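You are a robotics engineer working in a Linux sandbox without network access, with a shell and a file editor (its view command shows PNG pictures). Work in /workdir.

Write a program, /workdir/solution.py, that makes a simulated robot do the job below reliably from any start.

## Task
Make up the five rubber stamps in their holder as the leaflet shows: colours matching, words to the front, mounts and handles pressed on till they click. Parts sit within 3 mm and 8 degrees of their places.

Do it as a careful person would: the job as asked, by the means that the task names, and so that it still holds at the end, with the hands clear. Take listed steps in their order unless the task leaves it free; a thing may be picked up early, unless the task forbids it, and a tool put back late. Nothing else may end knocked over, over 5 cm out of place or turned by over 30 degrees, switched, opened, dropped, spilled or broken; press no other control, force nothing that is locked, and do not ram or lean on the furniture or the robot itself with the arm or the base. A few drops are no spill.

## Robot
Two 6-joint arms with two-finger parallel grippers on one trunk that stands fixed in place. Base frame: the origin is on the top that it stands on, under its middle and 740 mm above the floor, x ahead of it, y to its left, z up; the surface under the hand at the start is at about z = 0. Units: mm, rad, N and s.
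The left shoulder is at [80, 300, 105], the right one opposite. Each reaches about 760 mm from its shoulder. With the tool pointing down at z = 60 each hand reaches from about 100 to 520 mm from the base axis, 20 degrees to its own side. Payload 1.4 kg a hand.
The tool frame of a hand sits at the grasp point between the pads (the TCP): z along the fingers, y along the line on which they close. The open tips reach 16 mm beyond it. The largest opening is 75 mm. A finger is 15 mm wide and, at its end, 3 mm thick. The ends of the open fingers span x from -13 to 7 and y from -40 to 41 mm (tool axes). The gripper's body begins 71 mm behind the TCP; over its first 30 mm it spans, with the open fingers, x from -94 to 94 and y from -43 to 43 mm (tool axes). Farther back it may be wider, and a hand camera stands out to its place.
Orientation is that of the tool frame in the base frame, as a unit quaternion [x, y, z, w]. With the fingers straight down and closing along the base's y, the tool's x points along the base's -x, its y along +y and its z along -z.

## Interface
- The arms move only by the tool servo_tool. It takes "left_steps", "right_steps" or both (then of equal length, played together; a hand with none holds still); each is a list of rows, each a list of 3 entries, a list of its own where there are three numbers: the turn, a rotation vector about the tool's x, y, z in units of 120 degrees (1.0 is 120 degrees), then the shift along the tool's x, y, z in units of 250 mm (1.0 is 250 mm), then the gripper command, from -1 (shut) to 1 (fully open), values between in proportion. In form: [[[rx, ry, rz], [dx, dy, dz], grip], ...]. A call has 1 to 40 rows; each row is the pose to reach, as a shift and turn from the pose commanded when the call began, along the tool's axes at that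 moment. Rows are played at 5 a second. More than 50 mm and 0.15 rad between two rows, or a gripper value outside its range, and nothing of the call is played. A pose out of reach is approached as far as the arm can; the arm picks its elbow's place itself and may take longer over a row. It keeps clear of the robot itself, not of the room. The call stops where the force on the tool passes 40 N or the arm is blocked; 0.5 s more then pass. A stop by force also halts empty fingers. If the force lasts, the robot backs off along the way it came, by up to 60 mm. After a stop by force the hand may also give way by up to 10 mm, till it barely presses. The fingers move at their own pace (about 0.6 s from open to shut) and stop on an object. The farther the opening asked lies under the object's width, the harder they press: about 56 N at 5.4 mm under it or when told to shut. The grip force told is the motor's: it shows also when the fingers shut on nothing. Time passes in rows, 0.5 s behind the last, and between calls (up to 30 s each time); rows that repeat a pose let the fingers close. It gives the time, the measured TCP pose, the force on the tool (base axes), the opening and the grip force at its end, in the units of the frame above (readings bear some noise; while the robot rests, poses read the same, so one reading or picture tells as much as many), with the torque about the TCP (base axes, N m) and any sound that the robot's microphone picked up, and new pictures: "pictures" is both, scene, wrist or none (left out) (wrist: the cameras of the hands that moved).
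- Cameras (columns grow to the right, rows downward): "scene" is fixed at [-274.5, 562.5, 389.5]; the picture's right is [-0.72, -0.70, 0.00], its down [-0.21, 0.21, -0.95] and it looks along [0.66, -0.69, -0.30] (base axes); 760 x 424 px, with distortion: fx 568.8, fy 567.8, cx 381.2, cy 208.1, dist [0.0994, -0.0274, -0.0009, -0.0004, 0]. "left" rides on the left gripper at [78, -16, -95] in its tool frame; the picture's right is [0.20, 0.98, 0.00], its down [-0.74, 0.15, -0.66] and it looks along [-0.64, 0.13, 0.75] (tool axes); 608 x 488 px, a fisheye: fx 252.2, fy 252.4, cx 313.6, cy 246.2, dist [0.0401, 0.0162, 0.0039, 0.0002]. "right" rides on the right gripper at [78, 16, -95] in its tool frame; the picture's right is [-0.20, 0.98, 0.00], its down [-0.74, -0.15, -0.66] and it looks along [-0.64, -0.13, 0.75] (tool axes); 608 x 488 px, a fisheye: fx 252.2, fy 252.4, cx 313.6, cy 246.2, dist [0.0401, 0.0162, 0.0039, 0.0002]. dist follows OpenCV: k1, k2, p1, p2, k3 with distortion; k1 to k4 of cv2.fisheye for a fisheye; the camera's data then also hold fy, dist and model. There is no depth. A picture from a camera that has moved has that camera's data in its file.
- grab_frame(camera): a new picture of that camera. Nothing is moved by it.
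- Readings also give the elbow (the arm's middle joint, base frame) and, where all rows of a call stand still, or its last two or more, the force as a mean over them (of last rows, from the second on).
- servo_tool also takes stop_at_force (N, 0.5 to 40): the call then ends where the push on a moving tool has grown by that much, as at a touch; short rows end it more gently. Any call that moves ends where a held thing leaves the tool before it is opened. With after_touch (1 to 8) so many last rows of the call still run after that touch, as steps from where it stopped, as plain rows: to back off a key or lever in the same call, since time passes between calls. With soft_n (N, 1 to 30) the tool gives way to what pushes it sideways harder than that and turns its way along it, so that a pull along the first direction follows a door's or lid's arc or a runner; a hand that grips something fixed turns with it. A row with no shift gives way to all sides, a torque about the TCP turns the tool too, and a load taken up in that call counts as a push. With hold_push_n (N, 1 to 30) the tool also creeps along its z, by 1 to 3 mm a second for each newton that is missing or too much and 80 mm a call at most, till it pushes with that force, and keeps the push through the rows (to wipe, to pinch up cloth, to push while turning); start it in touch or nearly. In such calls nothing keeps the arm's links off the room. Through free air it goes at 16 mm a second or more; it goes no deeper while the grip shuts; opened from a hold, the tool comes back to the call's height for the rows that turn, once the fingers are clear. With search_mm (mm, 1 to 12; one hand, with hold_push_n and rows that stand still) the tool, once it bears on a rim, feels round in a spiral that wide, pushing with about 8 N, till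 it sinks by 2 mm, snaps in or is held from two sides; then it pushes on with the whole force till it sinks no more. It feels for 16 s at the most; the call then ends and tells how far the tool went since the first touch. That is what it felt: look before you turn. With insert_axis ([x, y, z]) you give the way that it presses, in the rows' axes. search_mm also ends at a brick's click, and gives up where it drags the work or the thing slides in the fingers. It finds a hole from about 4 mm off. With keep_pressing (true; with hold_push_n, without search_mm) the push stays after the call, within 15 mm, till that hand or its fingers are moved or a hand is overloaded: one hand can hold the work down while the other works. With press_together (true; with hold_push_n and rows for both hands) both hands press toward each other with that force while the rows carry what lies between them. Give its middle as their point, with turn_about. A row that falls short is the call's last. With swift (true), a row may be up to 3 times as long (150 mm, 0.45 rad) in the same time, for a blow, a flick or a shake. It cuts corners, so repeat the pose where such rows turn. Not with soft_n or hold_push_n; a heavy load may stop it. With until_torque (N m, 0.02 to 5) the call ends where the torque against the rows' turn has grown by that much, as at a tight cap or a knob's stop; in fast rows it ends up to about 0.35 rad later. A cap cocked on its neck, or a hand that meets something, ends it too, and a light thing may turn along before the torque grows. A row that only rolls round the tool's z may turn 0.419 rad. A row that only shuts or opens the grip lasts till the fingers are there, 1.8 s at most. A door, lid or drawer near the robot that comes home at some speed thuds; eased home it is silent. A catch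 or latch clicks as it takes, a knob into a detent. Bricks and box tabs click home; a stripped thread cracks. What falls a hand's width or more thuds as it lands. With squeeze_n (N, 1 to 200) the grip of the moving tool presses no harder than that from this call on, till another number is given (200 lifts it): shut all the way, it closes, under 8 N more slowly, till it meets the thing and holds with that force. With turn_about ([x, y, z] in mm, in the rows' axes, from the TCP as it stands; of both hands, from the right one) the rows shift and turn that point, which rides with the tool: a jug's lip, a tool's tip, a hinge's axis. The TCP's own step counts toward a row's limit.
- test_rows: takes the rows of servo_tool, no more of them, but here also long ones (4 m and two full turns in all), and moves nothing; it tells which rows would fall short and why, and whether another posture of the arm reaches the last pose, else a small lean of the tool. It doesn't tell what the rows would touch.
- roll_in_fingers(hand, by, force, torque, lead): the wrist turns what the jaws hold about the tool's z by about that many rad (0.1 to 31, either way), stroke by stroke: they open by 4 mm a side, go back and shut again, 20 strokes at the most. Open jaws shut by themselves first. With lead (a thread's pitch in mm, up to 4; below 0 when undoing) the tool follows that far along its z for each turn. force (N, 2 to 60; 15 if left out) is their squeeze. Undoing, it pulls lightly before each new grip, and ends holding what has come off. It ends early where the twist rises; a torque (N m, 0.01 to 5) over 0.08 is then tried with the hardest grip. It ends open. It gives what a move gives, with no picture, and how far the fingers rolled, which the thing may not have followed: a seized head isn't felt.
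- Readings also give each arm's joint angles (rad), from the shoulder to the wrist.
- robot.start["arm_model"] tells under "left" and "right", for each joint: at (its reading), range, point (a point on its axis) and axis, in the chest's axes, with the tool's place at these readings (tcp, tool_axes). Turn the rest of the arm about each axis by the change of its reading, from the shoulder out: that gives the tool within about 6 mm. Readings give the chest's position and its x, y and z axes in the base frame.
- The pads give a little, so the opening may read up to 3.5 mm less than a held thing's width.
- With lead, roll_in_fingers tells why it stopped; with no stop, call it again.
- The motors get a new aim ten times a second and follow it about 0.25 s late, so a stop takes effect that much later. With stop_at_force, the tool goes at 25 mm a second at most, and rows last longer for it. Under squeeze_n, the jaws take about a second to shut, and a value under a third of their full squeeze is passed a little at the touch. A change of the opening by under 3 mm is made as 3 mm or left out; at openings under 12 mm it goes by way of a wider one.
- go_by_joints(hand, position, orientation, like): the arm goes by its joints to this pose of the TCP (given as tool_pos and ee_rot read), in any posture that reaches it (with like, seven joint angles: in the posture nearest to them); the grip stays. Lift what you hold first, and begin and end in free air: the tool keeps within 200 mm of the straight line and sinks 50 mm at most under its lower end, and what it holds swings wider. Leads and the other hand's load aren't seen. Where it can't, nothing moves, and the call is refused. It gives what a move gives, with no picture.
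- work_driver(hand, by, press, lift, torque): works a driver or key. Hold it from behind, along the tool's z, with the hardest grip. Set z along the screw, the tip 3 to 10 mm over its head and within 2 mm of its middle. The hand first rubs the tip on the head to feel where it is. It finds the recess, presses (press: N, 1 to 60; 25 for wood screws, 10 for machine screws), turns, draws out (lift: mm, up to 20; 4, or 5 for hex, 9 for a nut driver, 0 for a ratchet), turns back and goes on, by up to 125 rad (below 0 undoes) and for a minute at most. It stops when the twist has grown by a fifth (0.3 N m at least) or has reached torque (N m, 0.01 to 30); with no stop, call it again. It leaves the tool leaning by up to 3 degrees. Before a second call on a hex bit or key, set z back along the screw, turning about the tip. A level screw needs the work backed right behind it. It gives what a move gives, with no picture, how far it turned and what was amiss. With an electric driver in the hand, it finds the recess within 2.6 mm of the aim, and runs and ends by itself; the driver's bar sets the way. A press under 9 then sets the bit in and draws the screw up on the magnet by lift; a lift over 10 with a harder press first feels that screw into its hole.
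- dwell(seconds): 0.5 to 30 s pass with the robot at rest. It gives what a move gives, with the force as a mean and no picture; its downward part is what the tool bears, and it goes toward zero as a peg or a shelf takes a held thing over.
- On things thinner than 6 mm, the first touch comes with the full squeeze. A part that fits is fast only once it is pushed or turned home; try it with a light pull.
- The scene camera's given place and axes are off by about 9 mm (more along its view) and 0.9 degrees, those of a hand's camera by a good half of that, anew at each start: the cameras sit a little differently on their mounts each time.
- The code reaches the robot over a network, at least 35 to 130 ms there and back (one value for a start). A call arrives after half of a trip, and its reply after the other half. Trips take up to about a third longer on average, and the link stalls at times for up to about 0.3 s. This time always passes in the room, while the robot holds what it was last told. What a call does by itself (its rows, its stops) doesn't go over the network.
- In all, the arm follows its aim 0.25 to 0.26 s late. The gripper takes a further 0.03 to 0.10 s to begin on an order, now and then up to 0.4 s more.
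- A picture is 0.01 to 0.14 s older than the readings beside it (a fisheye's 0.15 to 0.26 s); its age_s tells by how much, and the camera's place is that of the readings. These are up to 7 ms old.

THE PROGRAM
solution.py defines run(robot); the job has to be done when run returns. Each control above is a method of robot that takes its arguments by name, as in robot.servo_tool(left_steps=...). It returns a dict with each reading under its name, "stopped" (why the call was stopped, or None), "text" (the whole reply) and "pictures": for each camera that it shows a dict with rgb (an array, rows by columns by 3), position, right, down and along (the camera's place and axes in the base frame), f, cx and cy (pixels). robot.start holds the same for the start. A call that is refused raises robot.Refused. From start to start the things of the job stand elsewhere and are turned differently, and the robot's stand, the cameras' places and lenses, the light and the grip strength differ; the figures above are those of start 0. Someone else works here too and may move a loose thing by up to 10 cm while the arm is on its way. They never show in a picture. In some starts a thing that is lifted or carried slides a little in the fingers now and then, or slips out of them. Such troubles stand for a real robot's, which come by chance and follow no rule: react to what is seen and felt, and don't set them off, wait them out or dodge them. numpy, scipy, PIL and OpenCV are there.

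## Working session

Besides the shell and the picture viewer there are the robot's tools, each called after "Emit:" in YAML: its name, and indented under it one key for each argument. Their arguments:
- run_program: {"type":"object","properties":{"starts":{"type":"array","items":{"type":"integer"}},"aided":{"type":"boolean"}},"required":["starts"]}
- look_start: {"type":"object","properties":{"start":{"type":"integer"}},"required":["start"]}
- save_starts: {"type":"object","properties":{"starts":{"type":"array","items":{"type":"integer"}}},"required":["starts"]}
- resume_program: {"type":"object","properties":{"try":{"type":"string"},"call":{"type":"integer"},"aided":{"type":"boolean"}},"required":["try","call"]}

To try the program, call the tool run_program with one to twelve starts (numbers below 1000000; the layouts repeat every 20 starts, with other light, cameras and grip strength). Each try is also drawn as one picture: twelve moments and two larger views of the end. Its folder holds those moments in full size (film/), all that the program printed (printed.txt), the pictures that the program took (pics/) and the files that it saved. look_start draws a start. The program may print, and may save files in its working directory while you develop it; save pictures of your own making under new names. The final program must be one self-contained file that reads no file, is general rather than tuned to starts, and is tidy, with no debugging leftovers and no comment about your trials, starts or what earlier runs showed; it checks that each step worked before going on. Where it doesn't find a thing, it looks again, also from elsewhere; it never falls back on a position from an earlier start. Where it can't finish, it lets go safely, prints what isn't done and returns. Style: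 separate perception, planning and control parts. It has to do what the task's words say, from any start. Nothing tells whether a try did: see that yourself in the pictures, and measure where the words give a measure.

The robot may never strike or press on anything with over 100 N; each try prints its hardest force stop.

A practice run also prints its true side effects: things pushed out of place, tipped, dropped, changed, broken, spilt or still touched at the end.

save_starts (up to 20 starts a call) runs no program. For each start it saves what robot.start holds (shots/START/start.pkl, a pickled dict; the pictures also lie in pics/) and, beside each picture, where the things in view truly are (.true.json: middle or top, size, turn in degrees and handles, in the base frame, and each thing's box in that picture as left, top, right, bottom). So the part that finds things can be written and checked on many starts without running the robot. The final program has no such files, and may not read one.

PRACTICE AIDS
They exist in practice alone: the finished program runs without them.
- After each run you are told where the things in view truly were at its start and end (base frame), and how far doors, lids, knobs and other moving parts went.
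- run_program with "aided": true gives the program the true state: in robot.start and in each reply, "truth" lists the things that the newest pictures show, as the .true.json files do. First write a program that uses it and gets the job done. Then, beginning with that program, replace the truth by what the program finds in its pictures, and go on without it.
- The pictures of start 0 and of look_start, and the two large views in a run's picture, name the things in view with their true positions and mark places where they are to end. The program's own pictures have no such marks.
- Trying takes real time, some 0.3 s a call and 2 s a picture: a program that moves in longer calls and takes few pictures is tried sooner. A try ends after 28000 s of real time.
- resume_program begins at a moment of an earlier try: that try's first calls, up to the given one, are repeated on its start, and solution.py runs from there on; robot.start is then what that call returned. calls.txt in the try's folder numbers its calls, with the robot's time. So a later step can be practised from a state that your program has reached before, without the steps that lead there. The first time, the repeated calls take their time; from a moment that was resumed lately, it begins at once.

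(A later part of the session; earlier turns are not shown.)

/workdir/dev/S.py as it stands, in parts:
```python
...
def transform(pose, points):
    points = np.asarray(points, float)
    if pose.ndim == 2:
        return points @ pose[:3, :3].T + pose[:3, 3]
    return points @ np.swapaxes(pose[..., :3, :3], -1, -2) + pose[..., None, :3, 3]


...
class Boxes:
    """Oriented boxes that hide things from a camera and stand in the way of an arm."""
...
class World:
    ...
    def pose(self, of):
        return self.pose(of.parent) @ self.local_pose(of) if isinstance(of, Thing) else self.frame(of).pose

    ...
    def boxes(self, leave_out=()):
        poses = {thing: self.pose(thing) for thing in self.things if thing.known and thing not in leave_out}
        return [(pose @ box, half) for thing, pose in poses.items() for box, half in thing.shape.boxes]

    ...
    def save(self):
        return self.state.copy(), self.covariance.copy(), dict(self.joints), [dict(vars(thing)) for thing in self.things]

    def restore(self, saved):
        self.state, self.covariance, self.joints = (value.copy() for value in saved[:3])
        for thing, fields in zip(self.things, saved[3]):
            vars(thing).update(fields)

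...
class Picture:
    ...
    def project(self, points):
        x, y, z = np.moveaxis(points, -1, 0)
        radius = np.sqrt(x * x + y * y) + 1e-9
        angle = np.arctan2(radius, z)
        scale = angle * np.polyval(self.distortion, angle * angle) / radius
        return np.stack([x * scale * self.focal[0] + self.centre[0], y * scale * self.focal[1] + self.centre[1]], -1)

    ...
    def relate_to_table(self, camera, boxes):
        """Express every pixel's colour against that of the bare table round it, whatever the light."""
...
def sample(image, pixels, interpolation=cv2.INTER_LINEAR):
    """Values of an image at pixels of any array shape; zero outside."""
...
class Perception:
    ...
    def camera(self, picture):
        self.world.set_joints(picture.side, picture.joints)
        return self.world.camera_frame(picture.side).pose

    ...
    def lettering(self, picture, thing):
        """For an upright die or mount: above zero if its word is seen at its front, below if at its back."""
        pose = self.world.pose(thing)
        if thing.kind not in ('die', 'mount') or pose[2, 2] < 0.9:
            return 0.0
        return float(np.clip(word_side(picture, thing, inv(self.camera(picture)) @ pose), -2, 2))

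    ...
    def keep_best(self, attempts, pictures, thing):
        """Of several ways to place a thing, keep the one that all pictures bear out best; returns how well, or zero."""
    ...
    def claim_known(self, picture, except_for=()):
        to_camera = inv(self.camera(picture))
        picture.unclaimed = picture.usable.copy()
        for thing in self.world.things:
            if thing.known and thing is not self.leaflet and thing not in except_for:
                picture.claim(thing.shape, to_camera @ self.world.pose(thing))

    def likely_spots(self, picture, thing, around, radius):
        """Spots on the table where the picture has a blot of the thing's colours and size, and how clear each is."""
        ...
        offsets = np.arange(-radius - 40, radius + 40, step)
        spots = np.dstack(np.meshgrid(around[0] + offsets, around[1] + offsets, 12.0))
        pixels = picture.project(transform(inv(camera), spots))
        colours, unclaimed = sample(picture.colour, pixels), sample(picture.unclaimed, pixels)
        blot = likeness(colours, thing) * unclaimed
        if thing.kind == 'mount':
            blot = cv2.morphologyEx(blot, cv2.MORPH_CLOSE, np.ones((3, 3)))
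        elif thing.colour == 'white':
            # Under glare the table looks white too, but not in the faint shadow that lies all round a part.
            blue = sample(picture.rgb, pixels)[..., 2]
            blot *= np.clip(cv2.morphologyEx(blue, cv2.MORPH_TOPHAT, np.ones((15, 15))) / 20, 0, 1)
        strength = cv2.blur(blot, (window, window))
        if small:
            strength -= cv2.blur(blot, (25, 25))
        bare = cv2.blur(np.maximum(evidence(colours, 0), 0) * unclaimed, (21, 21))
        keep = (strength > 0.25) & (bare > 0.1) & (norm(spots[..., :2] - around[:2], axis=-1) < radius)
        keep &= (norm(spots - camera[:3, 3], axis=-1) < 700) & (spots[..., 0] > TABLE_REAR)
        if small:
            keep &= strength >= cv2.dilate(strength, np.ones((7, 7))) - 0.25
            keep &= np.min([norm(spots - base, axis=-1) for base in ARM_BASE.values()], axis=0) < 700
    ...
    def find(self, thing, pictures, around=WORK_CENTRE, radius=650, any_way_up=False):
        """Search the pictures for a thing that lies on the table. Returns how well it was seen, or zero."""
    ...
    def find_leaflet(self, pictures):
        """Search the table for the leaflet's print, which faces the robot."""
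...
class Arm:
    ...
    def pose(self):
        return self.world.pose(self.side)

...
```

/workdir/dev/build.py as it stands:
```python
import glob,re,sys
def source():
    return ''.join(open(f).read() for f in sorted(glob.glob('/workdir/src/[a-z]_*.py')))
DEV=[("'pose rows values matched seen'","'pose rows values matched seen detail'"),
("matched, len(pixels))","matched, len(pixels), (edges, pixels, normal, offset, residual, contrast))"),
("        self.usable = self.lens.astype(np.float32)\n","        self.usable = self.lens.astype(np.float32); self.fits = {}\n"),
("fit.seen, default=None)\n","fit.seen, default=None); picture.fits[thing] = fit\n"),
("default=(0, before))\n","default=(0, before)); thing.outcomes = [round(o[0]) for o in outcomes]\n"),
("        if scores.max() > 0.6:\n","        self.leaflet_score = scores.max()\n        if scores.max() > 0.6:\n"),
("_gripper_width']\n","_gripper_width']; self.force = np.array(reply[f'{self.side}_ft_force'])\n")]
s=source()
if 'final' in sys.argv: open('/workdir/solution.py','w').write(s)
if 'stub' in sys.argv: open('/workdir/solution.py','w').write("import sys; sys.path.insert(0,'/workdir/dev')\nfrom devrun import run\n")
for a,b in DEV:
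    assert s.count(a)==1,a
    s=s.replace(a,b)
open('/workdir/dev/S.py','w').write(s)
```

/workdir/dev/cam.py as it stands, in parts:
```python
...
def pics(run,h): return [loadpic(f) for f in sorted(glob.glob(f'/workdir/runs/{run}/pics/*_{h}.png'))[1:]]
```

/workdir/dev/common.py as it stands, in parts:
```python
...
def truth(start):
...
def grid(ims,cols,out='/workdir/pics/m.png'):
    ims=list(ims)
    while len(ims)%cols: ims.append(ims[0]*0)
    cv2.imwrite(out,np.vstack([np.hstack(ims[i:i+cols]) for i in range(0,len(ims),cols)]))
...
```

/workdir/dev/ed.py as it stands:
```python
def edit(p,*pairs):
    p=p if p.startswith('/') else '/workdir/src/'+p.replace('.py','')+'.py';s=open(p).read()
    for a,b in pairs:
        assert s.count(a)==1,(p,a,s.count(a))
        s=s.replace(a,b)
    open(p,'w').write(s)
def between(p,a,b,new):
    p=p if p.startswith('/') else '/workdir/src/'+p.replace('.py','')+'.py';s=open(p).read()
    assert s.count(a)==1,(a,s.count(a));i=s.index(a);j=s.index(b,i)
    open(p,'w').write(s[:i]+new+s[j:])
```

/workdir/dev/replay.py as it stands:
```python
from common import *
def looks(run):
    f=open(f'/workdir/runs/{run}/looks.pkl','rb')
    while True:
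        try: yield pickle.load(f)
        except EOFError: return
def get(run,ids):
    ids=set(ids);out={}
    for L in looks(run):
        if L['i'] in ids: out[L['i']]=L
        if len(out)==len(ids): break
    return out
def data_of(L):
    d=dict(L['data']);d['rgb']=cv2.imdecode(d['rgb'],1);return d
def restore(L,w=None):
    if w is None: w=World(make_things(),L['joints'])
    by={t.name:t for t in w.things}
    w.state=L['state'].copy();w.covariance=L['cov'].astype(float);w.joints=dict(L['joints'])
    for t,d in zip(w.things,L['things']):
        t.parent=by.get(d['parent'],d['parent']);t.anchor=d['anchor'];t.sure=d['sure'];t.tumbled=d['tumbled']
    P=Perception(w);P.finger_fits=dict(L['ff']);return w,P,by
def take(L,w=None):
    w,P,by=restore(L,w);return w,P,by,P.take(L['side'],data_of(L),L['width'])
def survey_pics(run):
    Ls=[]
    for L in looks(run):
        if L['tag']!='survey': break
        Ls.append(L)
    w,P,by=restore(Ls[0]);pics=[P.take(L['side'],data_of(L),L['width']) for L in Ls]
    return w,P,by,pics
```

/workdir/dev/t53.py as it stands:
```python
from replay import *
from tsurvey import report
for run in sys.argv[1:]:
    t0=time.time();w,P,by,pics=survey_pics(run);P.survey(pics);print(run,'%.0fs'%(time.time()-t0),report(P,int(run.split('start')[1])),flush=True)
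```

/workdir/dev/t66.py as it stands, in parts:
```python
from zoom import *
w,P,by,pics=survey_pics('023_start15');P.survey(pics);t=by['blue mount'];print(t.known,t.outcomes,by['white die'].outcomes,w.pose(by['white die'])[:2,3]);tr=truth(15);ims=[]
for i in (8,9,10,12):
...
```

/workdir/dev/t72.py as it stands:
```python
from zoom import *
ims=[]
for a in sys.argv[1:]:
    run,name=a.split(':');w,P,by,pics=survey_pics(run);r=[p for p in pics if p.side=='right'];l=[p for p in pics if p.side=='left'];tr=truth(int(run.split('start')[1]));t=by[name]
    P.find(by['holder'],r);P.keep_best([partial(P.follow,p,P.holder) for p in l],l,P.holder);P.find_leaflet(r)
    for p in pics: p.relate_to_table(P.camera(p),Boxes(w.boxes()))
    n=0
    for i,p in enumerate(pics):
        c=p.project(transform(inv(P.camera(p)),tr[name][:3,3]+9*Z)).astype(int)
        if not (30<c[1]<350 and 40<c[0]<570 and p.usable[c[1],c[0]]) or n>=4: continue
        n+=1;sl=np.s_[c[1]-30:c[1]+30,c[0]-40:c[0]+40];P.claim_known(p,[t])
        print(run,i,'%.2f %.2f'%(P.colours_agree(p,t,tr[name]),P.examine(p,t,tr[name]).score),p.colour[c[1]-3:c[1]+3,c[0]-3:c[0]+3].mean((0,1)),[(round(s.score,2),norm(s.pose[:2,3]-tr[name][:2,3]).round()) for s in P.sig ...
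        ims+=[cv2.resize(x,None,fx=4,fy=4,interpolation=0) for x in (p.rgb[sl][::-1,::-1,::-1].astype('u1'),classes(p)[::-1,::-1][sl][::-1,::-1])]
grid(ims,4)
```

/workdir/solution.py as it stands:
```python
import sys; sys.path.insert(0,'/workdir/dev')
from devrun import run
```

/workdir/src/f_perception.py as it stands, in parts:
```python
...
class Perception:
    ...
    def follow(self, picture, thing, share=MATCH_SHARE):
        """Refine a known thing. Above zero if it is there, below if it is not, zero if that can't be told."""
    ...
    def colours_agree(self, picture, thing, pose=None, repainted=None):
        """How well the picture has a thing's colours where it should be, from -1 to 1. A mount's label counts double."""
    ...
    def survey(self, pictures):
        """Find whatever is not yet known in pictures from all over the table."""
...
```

```bash
cd /workdir/dev; cat > t77.py <<'E'
from zoom import *
run,name='029_start73','white die';w,P,by,pics=survey_pics(run);r=[p for p in pics if p.side=='right'];l=[p for p in pics if p.side=='left'];t=by[name]
P.find(by['holder'],r);P.keep_best([partial(P.follow,p,P.holder) for p in l],l,P.holder);P.find_leaflet(r)
ims=[]
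for p in (pics[4],pics[5]):
    p.relate_to_table(P.camera(p),Boxes(w.boxes()));P.claim_known(p,[t]);sp,st=P.likely_spots(p,t,WORK_CENTRE,650)
    im=p.rgb[...,::-1].astype('u1').copy()
    for c,s in zip(p.project(transform(inv(P.camera(p)),sp+12*Z)),st): cv2.circle(im,tuple(c.astype(int)),2,(0,int(255*(1-s)),int(255*s)),-1)
    ims.append(im[::-1,::-1].copy())
grid(ims,2)
E
OMP_NUM_THREADS=1 python t77.py
```

```text
(no output)
```

View /workdir/pics/m.png

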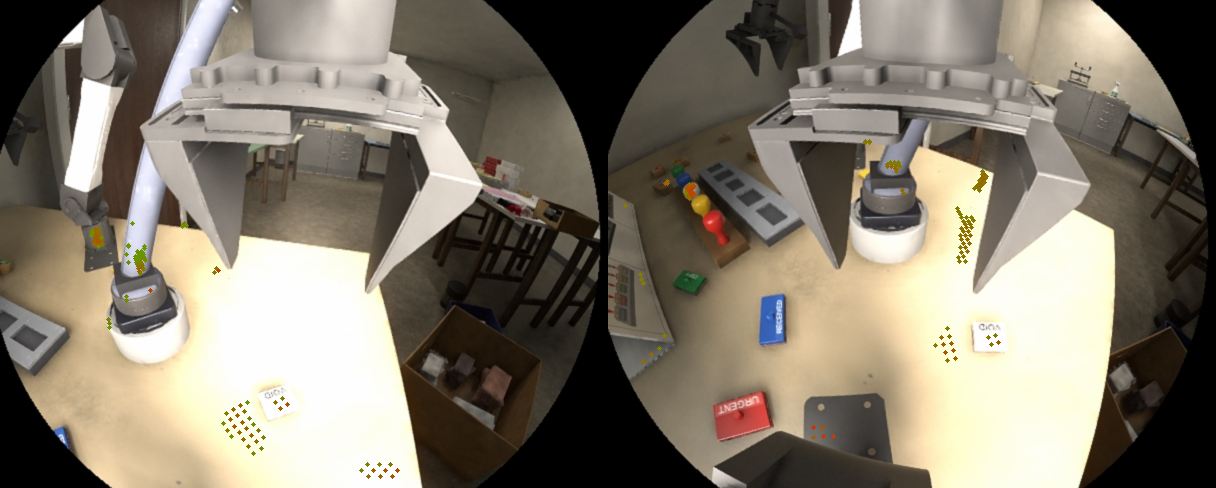

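```bash
cd /workdir/dev; cat > /tmp/e4.py <<'E'
import sys;sys.path.insert(0,'/workdir/dev')
from ed import *
edit('f_perception',
("""            # Under glare the table looks white too, but not in the faint shadow that lies all round a part.
            blue = sample(picture.rgb, pixels)[..., 2]
            blot *= np.clip(cv2.morphologyEx(blue, cv2.MORPH_TOPHAT, np.ones((15, 15))) / 20, 0, 1)
""","""            # Under glare the table looks white too, but it has no edges or lettering.
            detail = sample(cv2.morphologyEx(picture.rgb[..., 2], cv2.MORPH_GRADIENT, np.ones((3, 3))), pixels)
            blot *= np.clip(cv2.dilate(detail, np.ones((7, 7))) / 12 - 1, 0, 1)
"""))
E
python /tmp/e4.py; python build.py; OMP_NUM_THREADS=1 python t72.py '029_start73:white die' '029_start95:white die' '029_start80:white die' | sed 's/np.float64//g'; OMP_NUM_THREADS=1 python t53.py 029_start73 029_start94 026_start71 029_start96 | cut -c1-400
```

```text
029_start73 3 0.58 1.36 [-0.02  0.12  0.06] [(1.47, (555.0)), (1.23, (4.0)), (0.61, (241.0)), (1.24, (317.0))]
029_start73 4 0.67 1.23 [-0.02  0.1   0.06] [(1.23, (3.0)), (1.29, (329.0)), (1.24, (336.0)), (0.58, (510.0))]
029_start73 5 0.86 1.50 [-0.02  0.13  0.07] [(1.5, (3.0)), (0.71, (365.0)), (1.28, (566.0)), (1.25, (579.0))]
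029_start73 13 -0.40 1.05 [ 0.01  0.02 -0.4 ] [(1.4, (505.0)), (1.56, (226.0)), (1.22, (53.0)), (0.76, (182.0))]
029_start95 5 -0.96 0.50 [-0.    0.06 -1.17] [(1.06, (529.0)), (1.12, (180.0)), (1.13, (49.0)), (1.17, (545.0))]
029_start95 6 0.92 1.94 [-0.08  0.15  0.26] [(1.94, (1.0)), (1.13, (179.0)), (1.05, (134.0)), (0.88, (276.0))]
029_start95 12 0.32 0.61 [-0.05  0.1   0.14] [(1.33, (420.0)), (1.06, (12.0)), (0.82, (185.0)), (1.28, (64.0))]
029_start95 13 0.22 0.99 [-0.02  0.04  0.12] [(0.95, (49.0)), (1.37, (437.0)), (0.92, (188.0)), (0.74, (195.0))]
029_start80 1 0.76 1.71 [-0.09  0.17  0.17] [(1.78, (4.0))]
029_start80 2 0.76 1.45 [-0.08  0.18  0.22] [(1.67, (3.0))]
029_start80 3 0.77 1.76 [-0.09  0.19  0.14] [(1.63, (3.0)), (0.94, (361.0))]
029_start80 4 0.74 1.61 [-0.08  0.18  0.18] [(1.71, (4.0))]
029_start73 84s leaflet 2.57 [472.  73.] -45; white die MISSING [-3, -22, -21, -18]
029_start94 91s holder [441, 56, -149, 431, 433, -228, -120] d12 a-0; rack [266, 266, 267, 267, 268, 158, 268] d13 a-0; leaflet 3.02 [ 621. -211.] -90; red die [211, 200, 191, 197] d9 a-0; green die [47, 46, 48, 47] d10 a-1; white die [221, 222, 222, 222] d10 a0; blue mount [106, 100, 101, 101] d11 a-1; red mount [175, 169, 175, 175] d14 a-1; green mount [220, 219, 212, 213] d13 a0; yellow mount [
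026_start71 56s leaflet 3.04 [ 585. -181.] -89; blue die [148, 147, 144, 144] d6 a0; yellow die [78, 89, 72, 73] d8 a-0
029_start96 73s leaflet 2.98 [562. -21.] -47; blue die [210, 216, 210, 212] d9 a-0; red die [183, 173, 183, 182] d5 a-0; green die [142, 142, 139, 139] d5 a-0
```

```bash
cd /workdir/dev; sed -n 173,251p ../src/f_perception.py; cat > t78.py <<'E'
from zoom import *
run,name='029_start73','white die';w,P,by,pics=survey_pics(run);P.survey(pics);t=by[name];tr=truth(73)[name]
ad=P.adopt
def adopt(thing,s,r):
    ad(thing,s,r);sv=w.save();print(round(s.score,2),s.pose[:3,3].round(),[(i,round(P.follow(p,thing),1),round(P.colours_agree(p,thing),2)) for i,p in enumerate(pics) if P.colours_agree(p,thing)]);w.restore(sv)
P.adopt=adopt
print(P.find(t,pics))
E
OMP_NUM_THREADS=1 python t78.py | sed 's/np.float[0-9]*//g'
```

```text
    def confirm(self, thing, pictures):
        """Make sure of a loose thing in close pictures, searching round its last place if need be."""
        picture, around = pictures[-1], self.world.middle(thing)
        seen = self.follow_all(picture, [self.holder] if thing is self.holder else [self.holder, thing])
        if thing.sure and seen[thing] > 0 and self.lettering(picture, thing) > -0.2:
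            return True
        if thing.parent is self.rack:
            if seen[thing] <= 0 and self.find(self.rack, [picture], self.world.middle(self.rack), 140):
                seen[thing] = self.follow(picture, thing)
            thing.sure = seen[thing] > 0
        else:
            thing.sure = False
        if not (thing.sure or thing.tumbled):
            thing.sure = self.find(thing, [picture], around, 160) > 0 and self.bears_out(picture, thing)
        if not thing.sure and thing in self.parts and len(pictures) > 1:
            before = self.world.save()
            self.find_fallen(thing, pictures[-3:], around)
            self.find(thing, pictures[-3:], around, 160, any_way_up=True)
            if sum(self.bears_out(picture, thing) for picture in pictures[-3:]) < 2:
                self.world.restore(before)
            else:
                thing.sure, thing.tumbled = True, True
        return thing.sure

    def bears_out(self, picture, thing):
        """Whether a close picture shows a thing's edges, and not another part's colour in place of its own."""
        agreement = self.colours_agree(picture, thing)
        if thing in self.parts and agreement < max(self.colours_agree(picture, thing, repainted=colour) for colour in COLOURS[:4]) - 0.25:
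            return False
        return self.follow(picture, thing, DIM_SHARE if agreement > 0.3 else MATCH_SHARE) > 0

    def doubt(self, thing):
        """Forget where a thing is, and also whatever it may have been mixed up with."""
        for other in self.parts:
            if not other.sure and (other.colour == thing.colour or other.kind == thing.kind == 'mount'):
                self.world.forget(other)
        self.world.forget(thing)
        if thing.kind == 'handle':
            self.rack.sure = False

    def colours_agree(self, picture, thing, pose=None, repainted=None):
        """How well the picture has a thing's colours where it should be, from -1 to 1. A mount's label counts double."""
        pose = inv(self.camera(picture)) @ (self.world.pose(thing) if pose is None else pose)
        point, area, material = thing.shape.surface(inv(pose)[:3, 3])
        if thing in self.parts:
            own = material == MATERIALS.index(thing.colour)
            area, material = area * (1 + own[:, None]), np.where(own, MATERIALS.index(repainted or thing.colour), material)
        mask = ~self.blockers(picture, thing).hide(np.zeros(3), transform(pose, point))
        if not mask.any():
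            return 0.0
        return float(colour_score(picture, select(Patches(point, area, material), mask), pose[None], picture.unclaimed)[0] * mask.mean())

    def spills_over(self, picture, thing, pose=None):
        """How far a part's colour goes on round it, from 0 to 1, as it does on a wall or a sheet of paper."""
        if thing not in self.parts:
            return 0.0
        middle = transform(self.world.pose(thing) if pose is None else pose, centre_of(thing.shape))
        ring = middle + 48 * turn(Z, np.arange(0, 360, 15) * DEG)[:, :3, 0]
        pixels = picture.project(transform(inv(self.camera(picture)), ring))
        return float((np.maximum(evidence(sample(picture.colour, pixels), MATERIALS.index(thing.colour)), 0) * sample(picture.unclaimed, pixels)).mean())

    def keep_best(self, attempts, pictures, thing):
        """Of several ways to place a thing, keep the one that all pictures bear out best; returns how well, or zero."""
        before, outcomes = self.world.save(), []
        for attempt in attempts:
            attempt()
            support = sum(self.follow(picture, each) for each in self.world.with_riders(thing) for picture in pictures)
            support += sum(10 * self.colours_agree(picture, thing) - 15 * self.spills_over(picture, thing)
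                           + 3 * self.lettering(picture, thing) for picture in pictures)
            outcomes.append((support, self.world.save()))
            self.world.restore(before)
        support, after = max(outcomes, key=lambda outcome: outcome[0], default=(0, before))
        if support < 3:
            return 0.0
        self.world.restore(after)
        return support

    # ---- things that have to be found ----

1.25 [ 184. -700.    7.] [(1, 0.0, 0.82), (4, 0.0, 0.86), (6, 0.0, 0.7), (7, 0.0, 0.71), (9, 0.4, 0.94), (10, -7.6, 0.92), (15, 1.0, 0.85)]
1.21 [ 158. -682.    2.] [(1, 0.0, 0.83), (4, 0.0, 0.79), (6, 0.0, 0.84), (7, 0.0, 0.86), (9, -1.0, 0.94), (10, -2.6, 0.04), (15, -1.0, 0.92)]
1.24 [ 175. -658.    9.] [(1, 0.0, 0.81), (4, 0.0, 0.84), (6, 0.0, 0.71), (7, 0.0, 0.71), (9, -5.2, 0.57), (10, 0.2, 0.9), (15, 0.0, 0.52)]
1.07 [348. 238.   5.] [(0, -1.4, 0.85), (1, 2.2, 0.76), (2, -4.6, 0.76), (6, 0.0, 0.05), (7, -7.4, 0.64), (8, -2.8, 0.78)]
0.0
```

```bash
cd /workdir; ls; ls src dev; wc -l src/*; cat dev/inject.json; grep -n "def \|^class " src/f_perception.py
```

```text
dev
lay.py
lay.txt
pics
plotlay.py
runs
shots
solution.py
src
src_v1
start0
dev:
S.py
__pycache__
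am.py
base.py
boot.py
boot20.pkl
boot21.pkl
boot25.pkl
boot27.pkl
boot29.pkl
boot32.pkl
boot33.pkl
boot35.pkl
boot36.pkl
boot37.pkl
boot38.pkl
boot39.pkl
brief.py
build.py
cam.py
common.py
crop.py
devrun.py
ed.py
exp1.py
exp2.py
exp3.py
exp4.py
exp5.py
exp6.py
exp7.py
fing.pkl
fit0.pkl
fit11.pkl
fit8.pkl
fitb0.pkl
fitb11.pkl
fitb8.pkl
inject.json
lf.py
lf2.py
mat.pkl
mat.py
mat2.py
mont.py
prof.py
replay.py
self.pkl
solution_v025.py
states.pkl
stub_keep.py
sv.py
sv2.py
t1.py
t10.py
t11.py
t12.py
t13.py
t14.py
t15.py
t16.py
t17.py
t18.py
t19.py
t2.py
t20.py
t21.py
t22.py
t23.py
t24.py
t25.py
t26.py
t27.py
t28.py
t29.py
t3.py
t30.py
t31.py
t32.py
t4.py
t40.py
t41.py
t42.py
t43.py
t44.py
t45.py
t46.py
t47.py
t48.py
t49.py
t5.py
t50.py
t51.py
t52.py
t53.py
t54.py
t55.py
t56.py
t57.py
t58.py
t59.py
t6.py
t60.py
t61.py
t62.py
t63.py
t64.py
t65.py
t66.py
t67.py
t68.py
t69.py
t7.py
t70.py
t71.py
t72.py
t73.py
t74.py
t75.py
t76.py
t77.py
t78.py
t8.py
t9.py
tplan.py
tsurvey.py
zoom.py

src:
a_geometry.py
b_shapes.py
c_kinematics.py
d_world.py
e_vision.py
f_perception.py
g_planning.py
h_control.py
i_job.py
   132 src/a_geometry.py
   284 src/b_shapes.py
    84 src/c_kinematics.py
   213 src/d_world.py
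   264 src/e_vision.py
   542 src/f_perception.py
   462 src/g_planning.py
   161 src/h_control.py
   401 src/i_job.py
  2543 total
{}
21:def make_things():
28:class Perception:
31:    def __init__(self, world):
36:    def take(self, side, data, opening):
47:    def camera(self, picture):
51:    def predictor(self, picture, of):
55:    def blockers(self, picture, thing):
59:    def fit_fingers(self, picture, shape):
70:    def follow(self, picture, thing, share=MATCH_SHARE):
91:    def follow_all(self, picture, first=(), leave_out=()):
105:    def follow_loosely(self, picture, thing, freedom):
115:    def follow_held(self, picture, part, creep):
128:    def centre_in_hand(self, part, hold):
139:    def lettering(self, picture, thing):
146:    def is_holder_there(self, picture, part):
152:    def is_gone(self, picture, thing):
156:    def has_entered(self, picture, part, onto, goal):
164:    def is_seated(self, picture, part, seat):
173:    def confirm(self, thing, pictures):
197:    def bears_out(self, picture, thing):
204:    def doubt(self, thing):
213:    def colours_agree(self, picture, thing, pose=None, repainted=None):
225:    def spills_over(self, picture, thing, pose=None):
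234:    def keep_best(self, attempts, pictures, thing):
252:    def claim_known(self, picture, except_for=()):
259:    def likely_spots(self, picture, thing, around, radius):
293:    def sight(self, picture, thing, around, radius, resting):
316:    def examine(self, picture, thing, pose):
333:    def adopt(self, thing, sighting, resting):
346:    def find(self, thing, pictures, around=WORK_CENTRE, radius=650, any_way_up=False):
361:    def likely_centres(self, part, pictures, around):
378:    def likely_tumbles(self, part, pictures, centres):
385:        def rate(poses):
389:        def best_unlike(poses, count, apart):
406:    def find_fallen(self, part, pictures, around):
414:        def attempt(pose):
420:    def is_ruled_out(self, thing, pose):
426:    def find_leaflet(self, pictures):
442:    def rows_of_knobs(self, pictures):
461:    def stand_in_rack(self, handle, hole):
464:    def fill_rack(self, pose, pictures):
478:    def find_rack(self, pictures):
486:    def survey(self, pictures):
506:    def find_clearest_first(self, parts, pictures):
515:    def find_alike(self, parts, pictures):
524:def sits_in(part, pose, seat, height=2.5):
531:def settled(thing, pose, resting):
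```

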